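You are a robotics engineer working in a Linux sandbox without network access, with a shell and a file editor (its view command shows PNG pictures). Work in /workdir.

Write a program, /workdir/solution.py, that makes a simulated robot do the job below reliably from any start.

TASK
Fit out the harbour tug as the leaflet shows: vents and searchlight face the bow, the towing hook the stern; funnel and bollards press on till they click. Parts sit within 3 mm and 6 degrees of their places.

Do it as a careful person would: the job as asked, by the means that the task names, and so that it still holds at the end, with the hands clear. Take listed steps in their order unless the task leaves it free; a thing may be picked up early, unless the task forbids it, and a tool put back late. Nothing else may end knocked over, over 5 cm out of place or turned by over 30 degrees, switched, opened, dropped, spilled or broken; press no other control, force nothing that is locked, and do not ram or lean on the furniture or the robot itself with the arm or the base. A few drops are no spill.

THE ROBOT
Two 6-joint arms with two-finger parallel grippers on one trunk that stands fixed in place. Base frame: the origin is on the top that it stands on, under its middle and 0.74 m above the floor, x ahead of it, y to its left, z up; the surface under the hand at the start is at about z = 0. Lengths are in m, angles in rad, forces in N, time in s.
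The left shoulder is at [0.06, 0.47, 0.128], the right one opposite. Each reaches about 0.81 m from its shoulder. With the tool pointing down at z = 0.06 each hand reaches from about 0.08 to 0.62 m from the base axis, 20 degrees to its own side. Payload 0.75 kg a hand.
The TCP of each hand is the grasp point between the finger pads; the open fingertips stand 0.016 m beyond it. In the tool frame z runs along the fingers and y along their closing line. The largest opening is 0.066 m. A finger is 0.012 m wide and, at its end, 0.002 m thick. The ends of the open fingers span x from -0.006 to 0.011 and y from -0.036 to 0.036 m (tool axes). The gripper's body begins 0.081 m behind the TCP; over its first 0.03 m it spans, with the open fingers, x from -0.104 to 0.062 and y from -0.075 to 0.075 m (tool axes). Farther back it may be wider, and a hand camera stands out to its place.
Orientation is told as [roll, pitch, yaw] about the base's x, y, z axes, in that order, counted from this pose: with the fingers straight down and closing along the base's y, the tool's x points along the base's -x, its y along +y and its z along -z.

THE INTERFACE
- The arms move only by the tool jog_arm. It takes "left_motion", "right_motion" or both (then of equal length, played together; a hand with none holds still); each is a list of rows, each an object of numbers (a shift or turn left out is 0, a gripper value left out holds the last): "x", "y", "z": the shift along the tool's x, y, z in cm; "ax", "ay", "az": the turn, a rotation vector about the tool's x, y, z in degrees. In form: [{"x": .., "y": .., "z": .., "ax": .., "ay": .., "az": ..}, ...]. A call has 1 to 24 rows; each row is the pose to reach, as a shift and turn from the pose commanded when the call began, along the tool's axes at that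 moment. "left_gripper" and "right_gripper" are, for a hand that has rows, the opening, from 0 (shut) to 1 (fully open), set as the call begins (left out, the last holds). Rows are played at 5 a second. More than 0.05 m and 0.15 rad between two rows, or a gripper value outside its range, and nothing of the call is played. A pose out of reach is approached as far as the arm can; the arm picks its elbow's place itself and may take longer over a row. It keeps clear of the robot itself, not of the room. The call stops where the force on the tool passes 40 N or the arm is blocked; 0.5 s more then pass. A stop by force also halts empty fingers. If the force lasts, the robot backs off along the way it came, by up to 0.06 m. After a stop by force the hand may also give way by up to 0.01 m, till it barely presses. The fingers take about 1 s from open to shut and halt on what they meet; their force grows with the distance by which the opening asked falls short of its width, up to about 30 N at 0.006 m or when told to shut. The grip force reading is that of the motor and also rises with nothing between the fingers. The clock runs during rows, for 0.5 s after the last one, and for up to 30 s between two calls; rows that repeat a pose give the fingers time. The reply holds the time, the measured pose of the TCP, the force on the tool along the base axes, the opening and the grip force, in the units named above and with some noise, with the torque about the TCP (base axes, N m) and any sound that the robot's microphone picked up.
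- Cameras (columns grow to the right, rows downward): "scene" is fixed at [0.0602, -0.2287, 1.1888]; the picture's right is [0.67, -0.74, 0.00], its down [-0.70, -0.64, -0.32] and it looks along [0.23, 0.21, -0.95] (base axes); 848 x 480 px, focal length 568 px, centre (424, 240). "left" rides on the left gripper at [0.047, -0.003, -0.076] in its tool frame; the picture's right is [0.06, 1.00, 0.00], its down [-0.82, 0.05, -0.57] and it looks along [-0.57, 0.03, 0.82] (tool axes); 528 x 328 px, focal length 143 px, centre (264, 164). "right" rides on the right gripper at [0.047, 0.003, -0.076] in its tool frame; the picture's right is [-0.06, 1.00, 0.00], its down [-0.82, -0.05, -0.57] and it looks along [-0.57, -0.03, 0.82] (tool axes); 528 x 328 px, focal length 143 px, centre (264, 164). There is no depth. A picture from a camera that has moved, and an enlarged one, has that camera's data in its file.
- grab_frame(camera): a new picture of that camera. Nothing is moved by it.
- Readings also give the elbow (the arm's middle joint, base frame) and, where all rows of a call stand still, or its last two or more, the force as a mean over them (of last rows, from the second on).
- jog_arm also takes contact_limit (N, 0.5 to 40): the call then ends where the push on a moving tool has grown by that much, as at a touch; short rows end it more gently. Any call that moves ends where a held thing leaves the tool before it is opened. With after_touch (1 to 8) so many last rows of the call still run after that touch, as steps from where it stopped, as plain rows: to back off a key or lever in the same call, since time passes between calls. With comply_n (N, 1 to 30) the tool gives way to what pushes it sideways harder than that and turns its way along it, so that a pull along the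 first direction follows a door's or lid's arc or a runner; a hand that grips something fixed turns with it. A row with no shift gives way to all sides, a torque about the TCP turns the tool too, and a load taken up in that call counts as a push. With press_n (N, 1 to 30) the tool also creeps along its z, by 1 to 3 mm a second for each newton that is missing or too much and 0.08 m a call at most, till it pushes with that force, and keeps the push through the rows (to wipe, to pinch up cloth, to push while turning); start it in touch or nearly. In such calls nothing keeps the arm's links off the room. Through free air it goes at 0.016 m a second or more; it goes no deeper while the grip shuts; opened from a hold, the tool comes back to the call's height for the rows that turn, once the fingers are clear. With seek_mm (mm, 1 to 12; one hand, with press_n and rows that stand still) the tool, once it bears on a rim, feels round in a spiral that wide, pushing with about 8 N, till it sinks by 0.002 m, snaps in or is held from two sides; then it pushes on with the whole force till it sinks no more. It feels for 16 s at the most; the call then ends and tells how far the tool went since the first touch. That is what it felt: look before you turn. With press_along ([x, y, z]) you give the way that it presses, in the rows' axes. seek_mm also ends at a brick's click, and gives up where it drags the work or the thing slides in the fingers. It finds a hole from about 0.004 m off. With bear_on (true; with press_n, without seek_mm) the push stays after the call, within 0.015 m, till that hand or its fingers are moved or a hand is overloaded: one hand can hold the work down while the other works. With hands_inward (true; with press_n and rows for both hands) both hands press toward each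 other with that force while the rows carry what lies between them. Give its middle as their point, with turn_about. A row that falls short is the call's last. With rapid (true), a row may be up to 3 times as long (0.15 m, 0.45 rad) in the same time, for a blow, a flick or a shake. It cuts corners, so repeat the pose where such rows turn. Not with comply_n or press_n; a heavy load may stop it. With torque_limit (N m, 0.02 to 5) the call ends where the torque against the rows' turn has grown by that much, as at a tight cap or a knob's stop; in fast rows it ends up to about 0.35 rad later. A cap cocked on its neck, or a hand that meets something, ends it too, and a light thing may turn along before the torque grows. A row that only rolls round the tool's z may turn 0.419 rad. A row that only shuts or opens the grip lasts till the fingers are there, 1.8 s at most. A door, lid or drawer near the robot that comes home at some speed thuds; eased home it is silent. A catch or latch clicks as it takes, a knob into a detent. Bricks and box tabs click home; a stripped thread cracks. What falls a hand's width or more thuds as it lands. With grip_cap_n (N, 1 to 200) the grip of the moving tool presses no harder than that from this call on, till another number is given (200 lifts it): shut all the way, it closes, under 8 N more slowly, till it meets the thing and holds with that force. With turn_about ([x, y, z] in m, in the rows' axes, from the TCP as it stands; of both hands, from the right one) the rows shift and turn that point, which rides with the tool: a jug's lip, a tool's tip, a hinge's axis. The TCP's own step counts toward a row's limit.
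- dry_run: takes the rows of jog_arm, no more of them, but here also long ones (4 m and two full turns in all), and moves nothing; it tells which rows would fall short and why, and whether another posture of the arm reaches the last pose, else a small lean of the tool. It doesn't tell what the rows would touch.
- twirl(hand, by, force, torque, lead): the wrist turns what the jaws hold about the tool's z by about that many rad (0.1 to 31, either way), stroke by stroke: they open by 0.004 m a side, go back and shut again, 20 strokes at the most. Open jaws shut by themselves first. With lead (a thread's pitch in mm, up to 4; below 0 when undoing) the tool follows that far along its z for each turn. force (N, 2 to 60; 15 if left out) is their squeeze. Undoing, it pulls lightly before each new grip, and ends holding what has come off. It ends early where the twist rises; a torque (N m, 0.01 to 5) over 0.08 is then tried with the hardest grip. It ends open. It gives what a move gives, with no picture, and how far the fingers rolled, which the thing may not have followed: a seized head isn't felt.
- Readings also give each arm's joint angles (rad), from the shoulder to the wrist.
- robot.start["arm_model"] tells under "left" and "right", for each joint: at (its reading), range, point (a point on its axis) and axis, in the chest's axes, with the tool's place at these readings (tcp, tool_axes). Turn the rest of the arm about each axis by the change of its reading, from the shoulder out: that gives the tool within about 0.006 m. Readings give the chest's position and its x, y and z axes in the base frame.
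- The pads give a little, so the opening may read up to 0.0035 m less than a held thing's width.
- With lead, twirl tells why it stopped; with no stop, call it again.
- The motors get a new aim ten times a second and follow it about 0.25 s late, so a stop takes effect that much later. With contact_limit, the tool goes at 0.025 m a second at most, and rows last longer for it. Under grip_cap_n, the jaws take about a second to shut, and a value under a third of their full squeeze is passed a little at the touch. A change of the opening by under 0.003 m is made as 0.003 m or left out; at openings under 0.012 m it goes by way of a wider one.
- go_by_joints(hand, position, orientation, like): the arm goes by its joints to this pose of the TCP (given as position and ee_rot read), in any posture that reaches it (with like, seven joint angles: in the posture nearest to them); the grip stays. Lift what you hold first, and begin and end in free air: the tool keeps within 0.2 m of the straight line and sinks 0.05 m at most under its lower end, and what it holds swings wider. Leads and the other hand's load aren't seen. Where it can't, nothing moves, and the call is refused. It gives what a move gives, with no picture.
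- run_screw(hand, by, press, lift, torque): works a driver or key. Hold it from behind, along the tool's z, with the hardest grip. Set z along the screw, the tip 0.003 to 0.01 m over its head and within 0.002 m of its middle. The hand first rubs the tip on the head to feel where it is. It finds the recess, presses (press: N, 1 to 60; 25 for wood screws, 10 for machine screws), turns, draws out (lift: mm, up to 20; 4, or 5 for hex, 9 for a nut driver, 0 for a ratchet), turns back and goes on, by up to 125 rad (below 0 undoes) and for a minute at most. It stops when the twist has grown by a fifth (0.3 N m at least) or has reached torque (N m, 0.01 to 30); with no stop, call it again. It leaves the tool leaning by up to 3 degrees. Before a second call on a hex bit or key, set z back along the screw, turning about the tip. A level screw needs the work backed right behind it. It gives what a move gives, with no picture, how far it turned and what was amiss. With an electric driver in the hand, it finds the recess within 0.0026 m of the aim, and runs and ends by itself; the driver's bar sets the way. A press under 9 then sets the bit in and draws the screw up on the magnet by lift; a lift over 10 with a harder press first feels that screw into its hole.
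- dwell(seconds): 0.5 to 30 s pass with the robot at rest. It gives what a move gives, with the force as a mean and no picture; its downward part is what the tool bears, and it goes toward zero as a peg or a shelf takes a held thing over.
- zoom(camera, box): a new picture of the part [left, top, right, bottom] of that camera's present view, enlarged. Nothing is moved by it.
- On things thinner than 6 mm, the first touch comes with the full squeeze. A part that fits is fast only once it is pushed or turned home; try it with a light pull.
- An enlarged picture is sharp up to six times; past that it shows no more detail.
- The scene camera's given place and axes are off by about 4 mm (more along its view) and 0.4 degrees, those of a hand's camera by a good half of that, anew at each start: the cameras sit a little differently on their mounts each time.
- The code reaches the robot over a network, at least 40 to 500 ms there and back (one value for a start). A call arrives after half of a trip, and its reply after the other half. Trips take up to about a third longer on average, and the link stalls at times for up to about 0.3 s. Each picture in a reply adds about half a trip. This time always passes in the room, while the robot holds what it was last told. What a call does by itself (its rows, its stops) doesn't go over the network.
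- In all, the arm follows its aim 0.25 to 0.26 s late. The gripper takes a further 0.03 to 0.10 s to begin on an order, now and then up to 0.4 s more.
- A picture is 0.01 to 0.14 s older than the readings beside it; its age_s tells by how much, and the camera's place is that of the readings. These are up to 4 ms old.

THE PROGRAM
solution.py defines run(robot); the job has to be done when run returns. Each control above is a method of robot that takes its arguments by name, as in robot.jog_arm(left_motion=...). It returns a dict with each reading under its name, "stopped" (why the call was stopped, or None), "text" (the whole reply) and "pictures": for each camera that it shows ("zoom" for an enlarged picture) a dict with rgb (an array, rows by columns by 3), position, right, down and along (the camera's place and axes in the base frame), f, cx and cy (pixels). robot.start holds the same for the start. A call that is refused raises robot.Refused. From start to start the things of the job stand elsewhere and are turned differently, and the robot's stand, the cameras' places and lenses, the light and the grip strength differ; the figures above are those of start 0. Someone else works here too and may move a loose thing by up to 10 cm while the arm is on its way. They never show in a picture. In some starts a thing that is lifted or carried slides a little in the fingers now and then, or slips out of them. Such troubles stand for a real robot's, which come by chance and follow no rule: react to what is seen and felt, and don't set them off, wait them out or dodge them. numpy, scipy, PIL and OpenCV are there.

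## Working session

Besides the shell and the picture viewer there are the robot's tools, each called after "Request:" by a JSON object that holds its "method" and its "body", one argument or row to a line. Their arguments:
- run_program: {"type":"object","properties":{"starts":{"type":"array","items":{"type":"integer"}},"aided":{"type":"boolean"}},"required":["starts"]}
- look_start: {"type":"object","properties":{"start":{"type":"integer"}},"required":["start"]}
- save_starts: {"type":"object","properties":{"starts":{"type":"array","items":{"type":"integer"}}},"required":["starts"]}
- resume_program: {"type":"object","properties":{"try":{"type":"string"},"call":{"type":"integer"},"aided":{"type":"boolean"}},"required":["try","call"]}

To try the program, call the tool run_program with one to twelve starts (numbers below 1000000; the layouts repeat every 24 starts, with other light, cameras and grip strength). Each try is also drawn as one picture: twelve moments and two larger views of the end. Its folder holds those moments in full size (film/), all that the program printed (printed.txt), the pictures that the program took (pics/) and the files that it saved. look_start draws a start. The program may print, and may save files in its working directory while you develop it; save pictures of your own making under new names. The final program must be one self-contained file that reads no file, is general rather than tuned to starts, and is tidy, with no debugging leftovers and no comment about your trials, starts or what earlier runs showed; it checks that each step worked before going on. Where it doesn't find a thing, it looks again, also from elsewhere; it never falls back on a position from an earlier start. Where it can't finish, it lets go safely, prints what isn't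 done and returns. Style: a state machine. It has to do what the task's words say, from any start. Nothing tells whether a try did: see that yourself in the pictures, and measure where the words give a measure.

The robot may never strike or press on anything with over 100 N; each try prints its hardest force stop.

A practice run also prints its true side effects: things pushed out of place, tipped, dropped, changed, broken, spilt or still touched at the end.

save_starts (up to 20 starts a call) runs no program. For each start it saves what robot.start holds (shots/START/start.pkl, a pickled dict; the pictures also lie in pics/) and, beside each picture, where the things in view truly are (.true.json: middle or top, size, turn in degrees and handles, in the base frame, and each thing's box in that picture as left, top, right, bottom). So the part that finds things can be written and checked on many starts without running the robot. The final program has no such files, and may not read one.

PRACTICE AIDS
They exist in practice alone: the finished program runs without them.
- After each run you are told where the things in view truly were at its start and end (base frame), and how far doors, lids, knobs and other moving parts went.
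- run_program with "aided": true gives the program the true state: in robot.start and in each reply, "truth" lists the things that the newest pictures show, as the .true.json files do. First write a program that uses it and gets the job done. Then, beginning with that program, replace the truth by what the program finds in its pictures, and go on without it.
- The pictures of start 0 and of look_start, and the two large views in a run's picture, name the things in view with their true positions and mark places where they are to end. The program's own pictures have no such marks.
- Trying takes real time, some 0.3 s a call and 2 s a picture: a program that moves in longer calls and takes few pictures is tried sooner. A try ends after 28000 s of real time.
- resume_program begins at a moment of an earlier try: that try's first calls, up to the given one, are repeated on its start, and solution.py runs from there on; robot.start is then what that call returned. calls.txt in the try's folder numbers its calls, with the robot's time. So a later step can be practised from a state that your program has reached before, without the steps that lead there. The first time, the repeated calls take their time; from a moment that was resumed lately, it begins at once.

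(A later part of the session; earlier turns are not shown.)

View /workdir/t1.png

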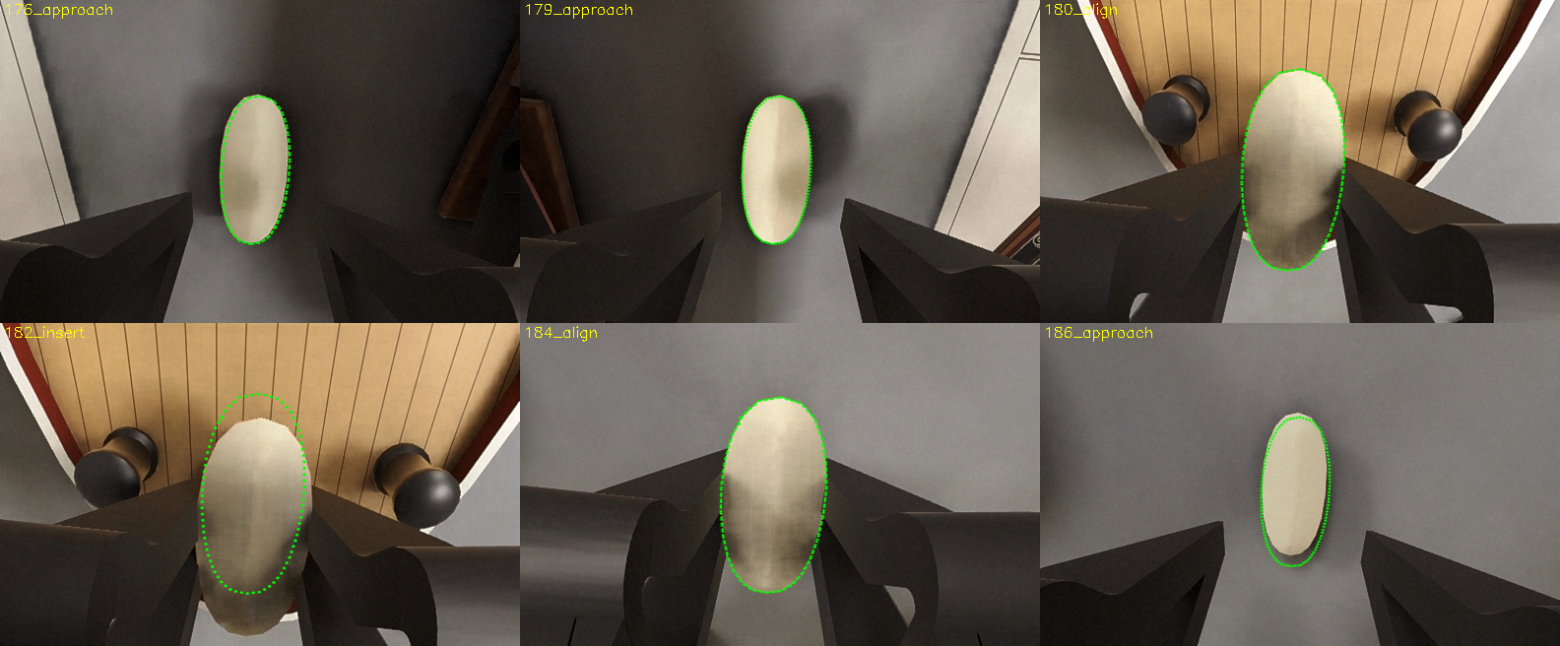

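```bash
cd /workdir; grep -h TROUBLE runs/025_*/events.txt | cut -c1-260; cat dev/log.py
```

```text
0s TROUBLE wake  go_by_joints was refused: it found no way there; nothing moved
1s TROUBLE wake  go_by_joints was refused: it found no way there; nothing moved
543s TROUBLE pick bollard stopped in row 2 (right hand): the held thing left the tool; the commanded pose is now the measured one
0s TROUBLE wake  go_by_joints was refused: it found no way there; nothing moved
395s TROUBLE carry engine casing stopped in row 5 (left hand): the held thing left the tool; the commanded pose is now the measured one
868s TROUBLE press bollard stopped in row 9 (left hand): the force on the tool passed its limit at 40 N (the readings are from after the stop); the commanded pose is now the measured one
885s TROUBLE press bollard stopped in row 9 (left hand): the force on the tool passed its limit at 40 N (the readings are from after the stop); the commanded pose is now the measured one
902s TROUBLE press bollard stopped in row 10 (left hand): the force on the tool passed its limit at 40 N (the readings are from after the stop); the commanded pose is now the measured one
905s TROUBLE recover bollard go_by_joints was refused: it found no way there; nothing moved
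936s TROUBLE insert anchor winch stopped in row 2 (right hand): the force on the tool passed its limit at 49 N (the readings are from after the stop); the commanded pose is now the measured one
1140s TROUBLE carry funnel stopped in row 7 (left hand): the held thing left the tool; the commanded pose is now the measured one
142s TROUBLE carry drive motor stopped in row 5 (left hand): the held thing left the tool; the commanded pose is now the measured one


# ---- development logging
import pickle,os,time,traceback
exec(open('/workdir/dev/ck.py').read())
np.set_printoptions(precision=1,suppress=True,linewidth=200)
LOGF=open('log.txt','w'); T0=time.time(); G={}; MOVES=[]; EVENTS=[]
def log(*a): print(f"{G['rig'].reading['time'] if 'rig' in G else 0:6.1f}",*a,file=LOGF,flush=True)
def event(*a): EVENTS.append(f"{G['rig'].reading['time']:.0f}s "+' '.join(map(str,a))); log('EVENT',*a)
def tw(A,B): return to_twist(inverse(A)@B)*np.r_[[1e3]*3,[1/DEG]*3]
def btw(A,B): return np.r_[(B[:3,3]-A[:3,3])*1e3,Rotation.from_matrix(B[:3,:3]@A[:3,:3].T).as_rotvec()/DEG]
def wrapf(name,after,holder=None):
    f=getattr(holder,name) if holder else globals()[name]
    def g(*a,**k):
        r=f(*a,**k); after(r,*a,**k); return r
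    setattr(holder,name,g) if holder else globals().__setitem__(name,g)
def _shot(r,s,rig,camera,picture):
    G['n']=n=s.n=s.number; site=G['site']; job=G['job']
    os.makedirs('d',exist_ok=True); d=dict(picture); d['rgb']=cv2.imencode('.jpg',picture['rgb'],[cv2.IMWRITE_JPEG_QUALITY,97])[1]
    d.update(cam=camera,est=s.pose(),tool=s.tool() if s.arm else None,opening=s.opening if s.arm else None,hull=site.hull() if site.hull_start is not None else None,leaflet=site.leaflet,
      arms=[(a.side,p) for a,p in s.postures.items()],doubt0=s.reach(np.eye(4))@rig.errors.cov@s.reach(np.eye(4)).T,state=G.get('state'),slot=site.slots.index(job.slot) if job.slot else None,seat=job.seat,
      things=[(t.kind.name,t.pose,t.cov,site.slots.index(t.slot) if t.slot else None,t.grip if t.holder else None,t is job.thing) for t in site.things])
    pickle.dump(d,open(f"d/{n:03d}_{G.get('state')}.pkl",'wb'))
wrapf('__init__',_shot,Shot)
def _call(r,s,control,**k):
    G['calls']=G.get('calls',0)+1
    if r.get('stopped'): log('   STOP',control,r['stopped'])
    for l in r.get('text','').split('\n'):
        if l.startswith('heard') or l and not l.startswith(('time','left','right','chest','stop')) and control not in('zoom','grab_frame'):
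            log('   TEXT',l)
            if 'thud' in l: event('thud in',G.get('state'),G['job'].thing.kind.name if G['job'].thing else '')
wrapf('call',_call,Rig)
_follow=Arm.follow
def follow(s,path,pace=.04,push=None,*a,**k):
    q0,a0=s.told_joints(),s.motors.solve(s.aim)[0]; r=_follow(s,path,pace,push,*a,**k); P=np.atleast_2d(path)
    MOVES.append(dict(side=s.side,t=s.rig.reading['time'],q0=q0,a0=a0,path=P-s.rig.errors.of_joints(s,P),q=s.told_joints(),aim=s.motors.solve(s.aim)[0],push=push,pace=pace,stopped=r,state=G.get('state'),load=bool(s.load),force=s.rig.reading[s.side+'_force']))
    if G.get('state') in VERBOSE: log('      move',btw(s.chain.pose(P[-1]),s.pose()),f"push {-push[2]:.0f}" if push is not None else '',s.rig.reading[s.side+'_force'] if push is not None else '')
    return r
Arm.follow=follow; VERBOSE=('pick','insert','set_down','press','shove')
def fs(f): return 'None' if f is None else f'sup{f.support:.2f} n{f.count} tint{f.tinted:.2f} sh{f.shown:.2f} s{f.score:.0f}'
def _confirm(f,s,kind,T,cov):
    if G.get('state') in ('verify','align','press') or G.get('state')=='approach' and T is G['job'].thing.pose: log(f'   #{s.shot.n} confirm',kind.name,fs(f),btw(T,f.pose))
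wrapf('confirm',_confirm,Search)
_sg=study_grip
def study_grip(site,arm):
    g=arm.load.grip; f=_sg(site,arm); log(f"   #{G['n']} grip",fs(f),tw(PAD,arm.load.grip@inverse(g)@PAD),'w',round(arm.opening()*1e3,1))
    if f is None: event('grip not seen',arm.load.kind.name,G['n'])
    return f
_lh=Site.learn_from_hull
def lh(s,shot):
    A=inverse(shot.pose())@s.hull(); r=_lh(s,shot)
    if r is None: log(f'   #{shot.n} hull not fitted')
    elif shot.arm:
        p=frame(shot.tool()[:3,3]); log(f'   #{shot.n} hull surprise',btw(p,r@inverse(shot.pose()@A)@p),'rest',btw(p,r@inverse(s.hull())@p))
    return r
Site.learn_from_hull=lh
wrapf('grasp',lambda r,access,thing,width:(log if r else event)('   grasp',r,thing.kind.name,f'w {access.arm.opening()*1e3:.1f} of {width*1e3:.1f}'))
wrapf('bear_down',lambda r,arm,target,force,*a,**k:log(f'   bear {force} left {r*1e3:.1f}',*(['at',btw(G['job'].seat,arm.pose()@arm.load.grip)] if arm.load else [])))
wrapf('add',lambda r,s,t:log(f"   #{G['n']} found",t.kind.name,(t.middle()*1e3).round(),f'up{t.pose[2,2]:.1f} sh{t.shown:.2f}',t.sure),Site)
wrapf('try_seat',lambda r,site,arm,slot,seat,hunch,force:log('   TRY',arm.load.kind.name,r,G['job'].pecks,btw(seat,arm.pose()@arm.load.grip),f'rise {rise_over(seat,arm.pose()@arm.load.grip,arm.load.model)*1e3:.1f} lean {np.arccos(min(-arm.pose()[2,2],1))/DEG:.0f}'))
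wrapf('press_home',lambda r,arm,slot,most:(log if slot.clicked else event)('   click',slot.clicked,slot.kind.name,f'F {arm.pushes_down():.0f}'))
wrapf('hear',lambda r,s,snapped:(log if snapped else event)('   HEAR',snapped,G.get('state')),Job)
wrapf('study_ground',lambda r,site,arm,slot:log('   ground',btw(site.place_of(slot),r)))
wrapf('study_seated',lambda r,site,shot,thing,seat:(log if r[1] else event)(f'   #{shot.n} seated',r[1],thing.kind.name,fs(r[0]),btw(seat,r[0].pose)))
def acc(m,a): return f"{np.arccos(min(-a.tool[2,2],1))/DEG:.0f}d o{(a.opening-m.width)*1000:.0f} c{a.cost:.1f}{' side' if len(a.loaded)>1 else ''}" if a else '-'
def step(job,state):
    G['state']=state.__name__; m=job.move
    if state.__name__ in CHECK: save_ck(job,state.__name__,f"ck/{G.get('calls',0):04d}_{state.__name__}.pkl")
    log(state.__name__,f"@{G.get('calls',0)}",*([job.thing.kind.name,m.arm.side,f"w{m.width*1e3:.0f} [{acc(m,m.take)} sk{gap(m.take.tool@m.take.grip,m.thing.pose)[1]/DEG:.0f}|{acc(m,m.leave)}]",'seat' if m.target and m.target.seated else 'stage',(job.thing.middle()*1e3).round()] if state.__name__=='approach' else []))
    if state.__name__ in ('look_about','give_up','shove','mend','feel','find_dropped'): event(state.__name__,job.thing.kind.name if job.thing else '')
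    return state()
def finish(job):
    pickle.dump(MOVES,open('moves.pkl','wb')); open('events.txt','w').write('\n'.join(EVENTS)+'\n'); print('fitted',sum(bool(s.thing) for s in job.site.slots),'time',job.rig.reading['time'],'real',round(time.time()-T0),'cpu',round(time.process_time()))
def begin(robot):
    if robot.start['time']>0.5:
        job,G['first'],G['calls']=load_ck(robot,open('/workdir/dev/resume.txt').read().strip())
    else:
        job=Job(robot); G['first']='wake'; os.makedirs('ck',exist_ok=True); pickle.dump(dict(robot.start),open('ck/start.pkl','wb'))
    G.update(job=job,rig=job.rig,site=job.site); return job
CHECK=('choose','align','survey','recover','look_about','verify','search_deck')
```

```bash
cd /workdir; cat src/i_find.py
```

```text
# ---------------------------------------------------------------- finding parts in pictures

WORK_AREA = np.array([[-0.065, -0.56], [0.68, 0.56]])
DECK_POINTS = np.array([[x, y, DECK + 1] for x in range(-180, 180, 6) for y in range(-48, 49, 6)
                        if (abs(y) < 30 if abs(x) > 100 else abs(y) > 33)]) * MM


def on_table(points):
    return ((points[..., :2] > WORK_AREA[0]) & (points[..., :2] < WORK_AREA[1])).all(-1)


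def level_doubt(T, shift, height, tilt, turn):
    """The covariance of a pose from deviations (mm, degrees) along and about the base's axes."""
    carry = adjoint(frame(axes=T[:3, :3].T))
    return carry @ spread([shift, shift, height], [tilt, tilt, turn]) @ carry.T


def swept(points, shifts):
    """The x, y and z of the points after each of the shifts."""
    return np.float32(points.T.copy())[:, None] + np.float32(shifts.T.copy())[:, :, None]


class Spot:
    """A place where a picture shows something unknown: a convex outline at the height of a low part."""

    def __init__(self, outline):
        self.outline, self.middle = outline, (outline.min(0) + outline.max(0)) / 2
        self.radius = np.linalg.norm(outline - self.middle, axis=1).max()


class Search:
    """Tells parts from the bare table in one picture; but names the known things that are to be looked for too."""

    level, ground, doubt = 0.0, (0, 0, -0.1), (2, 0.3, 0.3, 6)

    def __init__(self, site, shot, but=()):
        self.site, self.shot, self.but, self.likenesses = site, shot, list(but), {}
        self.refresh()
        tint = np.log((self.view.image + 10) / (self.grey() + 10))
        self.tint = np.stack([tint[..., 0] - tint[..., 1], tint[..., 2] - tint[..., 1], tint.mean(2)])
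        self.bare = np.maximum(self.likeness(self.ground), 0.3)

    def grey(self):
        """The table's colour in this picture, or in the camera's last one that showed enough of it."""
        enough = self.free.mean() > 0.1
        if enough or self.shot.camera not in self.site.greys:
            pixels = self.view.image[(self.free > 0) | (not enough)][::7]
            dull = np.ptp(pixels, axis=1) / (pixels.mean(1) + 1)
            self.site.greys[self.shot.camera] = np.median(pixels[dull <= np.percentile(dull, 55)], 0)
        return self.site.greys[self.shot.camera]

    def shows_ground(self, points):
        free = (np.abs(points[..., :2] - WORK_AREA.mean(0)) < np.ptp(WORK_AREA, axis=0) / 2 + 0.03).all(-1)
        free[free] = ~self.view.blockers.hides(points[free], self.view.pose[:3, 3], 2 * MM)
        return free

    def refresh(self):
        """Works out anew where the picture shows the ground, as far as the known things go."""
        self.view = self.site.view(self.shot, self.but)
        pixels = np.stack(np.meshgrid(*[np.arange(1.5, size, 4) for size in self.view.shape]), -1)
        free = self.shows_ground(self.view.on_level(pixels, self.level))
        self.free = cv2.resize(free.astype(np.uint8), tuple(self.view.shape), interpolation=cv2.INTER_NEAREST)

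    def likeness(self, colour):
        if colour not in self.likenesses:
            (red, blue, light), depth = self.tint, float(np.hypot(*colour[:2]))
            share = np.clip((red * colour[0] + blue * colour[1]) / (depth ** 2 + 1e-6), 0.55, 1.2)
            off = ((red - share * colour[0]) ** 2 + (blue - share * colour[1]) ** 2) / (0.06 + 0.1 * depth) ** 2
            light = np.maximum(light, colour[2]) if colour == COLOURS["black"] else light
            self.likenesses[colour] = np.exp(-0.5 * (off + (light - colour[2]) ** 2 / (0.4 + 0.4 * min(depth, 0.5)) ** 2))
        return self.likenesses[colour]

    def hints(self, names):
        """For each colour, how much more each pixel is like it than like the ground."""
        return np.array([self.likeness(COLOURS[name]) - self.bare for name in names])

    def scale(self, point):
        """Pixels to the metre at a point."""
        return self.view.f / max((point - self.view.pose[:3, 3]) @ self.view.pose[:3, 2], 0.03)

    def spots(self):
        """The places on the table where there are edges or colours that nothing known accounts for."""
        sharp = self.view.edge_field(1).max(0) > 50
        odd = (np.hypot(self.tint[0], self.tint[1]) > 0.25) | (self.tint[2] > 0.35)
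        marks = (sharp | odd) * cv2.erode(self.free, np.ones((3, 3)))
        _, labels, stats, _ = cv2.connectedComponentsWithStats(cv2.morphologyEx(marks, cv2.MORPH_CLOSE, np.ones((5, 5))))
        spots = []
        for label in np.nonzero(stats[1:, cv2.CC_STAT_AREA] > 12)[0] + 1:
            pixels = cv2.convexHull(np.argwhere(labels == label)[:, ::-1].astype(np.float32))[:, 0]
            spot = Spot(self.view.on_level(pixels, 0.012))
            if on_table(spot.middle) and min(cv2.minAreaRect(pixels)[1]) > 4 * MM * self.scale(spot.middle):
                spot.marks = stats[label, cv2.CC_STAT_AREA] / self.scale(spot.middle) ** 2
                spots.append(spot)
        return sorted(spots, key=lambda spot: -spot.marks)

    def spot_of(self, thing):
        corners = thing.corners()
        corners[:, 2] = np.minimum(corners[:, 2], 0.05)
        return Spot(self.view.on_level(self.view.project(corners), 0.012))

    def judge(self, kind, fit):
        """Adds to a fit how well the colours agree, how much of the part shows, and what it explains in all."""
        eye = apply(inverse(fit.pose), self.view.pose[:3, 3])
        points, colours = kind.model.surface(eye)
        points = apply(fit.pose, points)
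        seen = self.view.sees(points)
        length = fit.count * 3.0 / self.scale(fit.pose[:3, 3]) / MM
        fit.kind, fit.shown, fit.traced, fit.tinted, fit.score = kind, seen.mean(), (fit.support - 0.3) * length, 0.0, 0.0
        if seen.any():
            names, which = np.unique(colours[seen], return_inverse=True)
            local = apply(inverse(self.view.pose), points[seen]).T
            fit.tinted = self.view.look_up(np.array([self.likeness(COLOURS[name]) for name in names]), which, local).mean()
            hint = self.view.look_up(self.hints(names), which, local).mean()
            fit.score = (fit.support - 0.35 + 0.6 * hint) * length
        return fit

    def confirm(self, kind, T, cov):
        """Fits a part near a pose."""
        return self.judge(kind, locate(kind.model, self.view, T, cov + self.shot.doubt(T), 3.0, 1500))

    def guesses(self, kind, rest, spot):
        """The likeliest poses of a part that lies in a certain way at a spot."""
        view, model, scale = self.view, kind.model, self.scale(spot.middle)
        radius = np.linalg.norm(apply(rest, model.points)[:, :2], axis=1).max()
        step = max(radius / 9, 1.3 / scale, spot.radius / 25, 1.3 * MM)
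        span = np.arange(0, spot.radius + 0.6 * radius, step)
        shifts = np.stack(np.meshgrid(*[np.r_[-span[:0:-1], span]] * 2, [0.0]), -1).reshape(-1, 3)
        centre = view.on_level(view.project(spot.middle), self.level + min(apply(rest, model.centre)[2], 0.025))
        centre[2] = self.level
        period = 2 * np.pi / (kind.turns if abs(rest[2, 2]) > 0.99 else 1)
        names = sorted(set(model.colours) - {""})
        layers = self.hints(names) * self.free
        into_view = inverse(view.pose)
        shifts = shifts @ view.pose[:3, :3]

        def colour_scores(layers, T, shifts, most):
            points, colours = model.surface(apply(inverse(T), view.pose[:3, 3]))
            some = slice(None, None, len(points) // most + 1)
            return view.look_up(layers, np.searchsorted(names, colours[some]), swept(apply(into_view @ T, points[some]), shifts)).mean(1)

        inside = cv2.fillConvexPoly(np.zeros_like(self.free), cv2.convexHull(np.int32(view.project(spot.outline))), 1)
        likely = (layers + self.bare) * (inside & self.free)
        rough = np.max([colour_scores(likely, frame(centre, rot_z(yaw)) @ rest, shifts, 25)
                        for yaw in np.arange(0, period, np.pi / 4)], 0)
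        if rough.max() < 0.15:
            return []
        shifts = shifts[np.argsort(-rough)[:250]]
        first = shifts[:30].mean(0)
        centre, shifts = centre + view.pose[:3, :3] @ first, shifts - first
        blur = 2 * int(0.8 * step * scale + 0.5) + 1
        field = (view.edge_field(blur) - 35) * (self.free > 0)
        found = []
        for yaw in np.arange(0, period - 1e-6, period / np.ceil(period / min(1.8 * step / radius, 0.27))):
            T = frame(centre, rot_z(yaw)) @ rest
            trace = view.outline(model, T, max(3.0, radius * scale / 9), blocked=False)
            edges = view.look_up(field, trace.directions(), swept(apply(trace.local, trace.points), shifts))
            scores = edges @ trace.shares() / 100 + 0.6 * colour_scores(layers, T, shifts, 50)
            found.append((scores.max(), yaw, shifted(T, view.pose[:3, :3] @ shifts[scores.argmax()])))
        peaks = [entry for before, entry, after in zip(found[-1:] + found, found, found[1:] + found[:1])
                 if entry[0] >= max(before[0], after[0], 0.05)]
        return [(score, T) for score, _, T in peaks]

    def recognise(self, kinds, spot, any_way=False):
        """The fits of parts at a spot, the best first."""
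        fits = []
        for kind in kinds:
            found = [entry for rest in (kind.rests if any_way else kind.usual) for entry in self.guesses(kind, rest, spot)]
            found.sort(key=lambda entry: -entry[0])
            fits += [self.confirm(kind, T, level_doubt(T, *self.doubt)) for score, T in found[:4] if score > 0.6 * found[0][0]]
        return sorted(fits, key=lambda fit: -fit.score)


class DeckSearch(Search):
    """Looks for parts that have come to lie on the hull, at about a level and maybe tilted."""

    ground, doubt = (0.185, -0.36, 0.0), (2, 5, 8, 8)

    def __init__(self, site, shot, level):
        self.level = level
        super().__init__(site, shot)

    def grey(self):
        points = apply(self.site.hull(), DECK_POINTS)
        column, row = np.int32(self.view.project(points[self.view.sees(points, 0.0)]) + 0.5).T
        if len(row) < 15:
            return self.site.greys[self.shot.camera]
        return (np.median(self.view.image[row, column], 0) + 10) / [1.37, 1.137, 0.793] - 10

    def shows_ground(self, points):
        floors = [HULL] + [slot.thing for slot in self.site.fitted() if slot.step < 4]
        free = (np.abs(apply(inverse(self.site.hull()), points) - HULL.centre) < HULL.size / 2 + 0.015)[..., :2].all(-1)
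        free[free] = ~Cover(self.site.blockers(self.shot, floors)).hides(points[free], self.view.pose[:3, 3], MM)
        return free

    def spots(self):
        """Squares that cover the deck, as far as the picture shows it."""
        square = np.array([[-1, -1, 0], [1, -1, 0], [1, 1, 0], [-1, 1, 0]]) * 0.03
        spots = [Spot(apply(self.site.hull(), square + [x, y, self.level + 0.012]))
                 for x in np.arange(-0.192, 0.22, 0.05) for y in (-0.045, 0.0, 0.045)]
        return [spot for spot in spots if self.view.frames(spot.middle[None], 20).all()]

    def settled(self, fit):
        """The fit's pose, moved along the line of sight till the part rests on something; None if it can't."""
        model = fit.kind.model
        shifts = np.outer(np.arange(-15, 15, 0.5) * MM, unit(apply(fit.pose, model.centre) - self.view.pose[:3, 3]))
        free = Room(self.site.solids()).for_load(frames(fit.pose[:3, 3] + shifts, fit.pose[:3, :3]), model) > -MM
        return shifted(fit.pose, shifts[free][-1]) if free.any() and not free[-1] else None


def alike(kind, A, B):
    """Whether two poses of a part are much the same, but for its equal turns."""
    turn = min(gap(A, B @ equal)[1] for equal in kind.equals)
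    return turn < 0.5 and np.linalg.norm(apply(A, kind.model.centre) - apply(B, kind.model.centre)) < 0.4 * kind.model.size.max()


def plain(fit):
    return fit.support > 0.55 and fit.tinted > 0.25 and fit.shown > 0.6


def likely(fit):
    return fit.support > 0.5 and fit.tinted > (0.25 if fit.support < 0.75 else 0.12) and fit.score > 20


def borne_out(fit):
    """Whether a fit bears out a part that was known to be there."""
    return likely(fit) or fit.support > 0.62 and fit.traced > 25


def take_stock(site, shot, any_way=False, keep=()):
    """Brings the list of loose parts, other than those to keep, in line with a picture."""
    search, doubted = Search(site, shot), []
    for thing in site.loose():
        if thing not in keep and search.view.frames(thing.corners()).all():
            search.view = site.view(shot, [thing])
            fit = search.confirm(thing.kind, thing.pose, thing.cov)
            if thing.sure and borne_out(fit):
                if shot.arm and plain(fit):
                    thing.pose, thing.seen = fit.pose, shot.number
            elif fit.shown > min(thing.shown, 0.6):
                site.things.remove(thing)
                doubted.append(thing)
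    tried = []
    while True:
        search.refresh()
        spots = [search.spot_of(thing) for thing in doubted]
        spots = [spot for spot in search.spots() + spots if search.view.frames(spot.middle[None], 25).all()
                 and all(np.linalg.norm(spot.middle - middle) > 0.006 for middle in tried)]
        if not spots or len(tried) > 12:
            return
        tried.append(spots[0].middle)
        fits = search.recognise(site.wanted(), spots[0], any_way or any(thing.fallen() for thing in doubted))
        fits = [fit for fit in fits if likely(fit) and not site.occupied(fit)]
        if fits and (plain(fits[0]) or fits[0].kind in site.missing()):
            best = fits[0]
            rival = max((fit.score for fit in fits if fit.kind is not best.kind or not alike(best.kind, fit.pose, best.pose)), default=0)
            thing = Thing(best.kind, best.pose, level_doubt(best.pose, 2, 0.5, 0.4, 3))
            former = [old for old in doubted if old.kind is best.kind and np.linalg.norm(old.middle() - thing.middle()) < 0.04]
            doubted = [old for old in doubted if old not in former]
            thing.shown, thing.seen, thing.eyes = best.shown, shot.number, sum((old.eyes for old in former), [])
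            thing.sure = bool(shot.arm) and plain(best) and rival < 0.86 * best.score
            site.add(thing)


def take_stock_aboard(site, shot):
    """Lists the missing parts that a picture shows lying on the hull or on its hatches."""
    fits = []
    for level in (DECK * MM - 0.004, 0.103)[:1 + any(slot.step > 2 for slot in site.fitted())]:
        search = DeckSearch(site, shot, level)
        fits += [(fit, search) for spot in search.spots() for fit in search.recognise(site.missing(), spot, True) if plain(fit)]
    for fit, search in sorted(fits, key=lambda found: -found[0].score):
        pose = search.settled(fit) if likely(fit) and fit.kind in site.missing() and not site.occupied(fit) else None
        if pose is not None:
            thing = Thing(fit.kind, pose, level_doubt(pose, 2, 1.5, 4, 4))
            thing.sure, thing.seen = True, shot.number
            site.add(thing)


def look_again(site, shot, thing):
    """Corrects the pose of a part, and of those beside it, by a close picture; tells whether it may still be there."""
    search, kind = Search(site, shot, [thing]), thing.kind
    best = search.confirm(kind, thing.pose, thing.cov)
    if not thing.aboard():
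        for fit in search.recognise([kind], search.spot_of(thing), thing.fallen()):
            if fit.score > (1.05 if alike(kind, fit.pose, thing.pose) else 1.2) * best.score and not site.occupied(fit, [thing]):
                best = fit
    if not borne_out(best):
        return best.shown < 0.45
    thing.pose = min(best.pose @ kind.equals, key=lambda pose: gap(pose, thing.pose)[1])
    take_stock(site, shot, keep=[thing])
    return True


def scan(site, camera, any_way=False):
    """Looks over the table with one camera, and more closely at whatever is unknown or unsure."""
    rig = site.rig
    wide = Search(site, rig.shoot(camera))
    eye, framed = wide.view.pose[:3, 3], []
    clear = wide.view.sees(site.unseen, 0.012, 20) & (np.linalg.norm(site.unseen - eye, axis=1) < wide.view.f / 380)
    site.unseen = site.unseen[~clear]
    spots = [spot for spot in wide.spots() if site.missing() and wide.scale(spot.middle) > 300]
    if camera in rig.arms:
        spots += [wide.spot_of(thing) for thing in site.loose() if not thing.sure and unit(eye - thing.middle())[2] > 0.8
                  and site.view(wide.shot, [thing]).sees(apply(thing.pose, thing.model.points[::9])).mean() > 0.5]
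    for spot in spots:
        if not any(view.frames(spot.outline, 25).all() for view in framed):
            shot = rig.shoot(camera, np.r_[spot.outline, spot.outline + 0.015 * UP], 0.025, 6.0)
            take_stock(site, shot, any_way)
            framed.append(shot.sight())


def table_points(site):
    """Points all over the bare table, a little above it."""
    grid = np.stack(np.meshgrid(*[np.arange(low + 0.02, high - 0.04, 0.02) for low, high in WORK_AREA.T], [0.01]), -1).reshape(-1, 3)
    if site.leaflet is not None:
        local = apply(inverse(site.leaflet), grid)
        grid = grid[(local[:, 0] < 0) | (np.abs(local[:, 1]) > 0.21)]
    return grid[Cover(site.solids()).distance(grid, 0.02) > 0.008]


def deck_stations(site, point, reach):
    """Points round each of the stretches of the deck that lie within reach of a point, the nearest first."""
    corners = np.array([[x, y, z] for x in (-0.07, 0, 0.07) for y in (-0.06, 0, 0.06) for z in (0.085, 0.11)])
    stations = [apply(site.hull(), corners + [x, 0, 0]) for x in (-0.155, -0.05, 0.055, 0.16)]
    distances = [np.linalg.norm((points.mean(0) - point)[:2]) for points in stations]
    return [stations[k] for k in np.argsort(distances) if distances[k] < reach]


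def look_at(site, points, distance, but=(), earlier=(), slant=0.0):
    """Takes a hand's camera to a good view of the points, at about a slant and unlike earlier ones; tells the arm."""
    middle, cover = (points.min(0) + points.max(0)) / 2, Cover(site.solids(but))
    ways = [rot_z(turn + lean) @ rot_y(lean) @ UP for lean in (0.1, 0.35, 0.6, 0.85) for turn in np.arange(6) * np.pi / 3]
    merits = [(~cover.hides(points, middle + distance * way)).mean() - 0.3 * (1 + 4 * slant) * (np.arccos(way[2]) - slant) ** 2
              - 0.5 * sum(unit(eye - middle) @ way > 0.93 for eye in earlier) for way in ways]
    for k in np.argsort(merits)[::-1]:
        choices = [(effort(arm.joints(), posture) + 8 * np.linalg.norm(middle - arm.chain.base[:3, 3]), arm, posture)
                   for arm in site.rig.arms.values() if not arm.load
                   for posture in viewpoints(site, arm, middle + distance * ways[k], middle)[:1]]
        for _, arm, posture in sorted(choices, key=lambda choice: choice[0]):
            if route(site, arm, posture, FULL_OPENING) is not None:
                travel(site, arm, posture, FULL_OPENING)
                return arm
    return None
```

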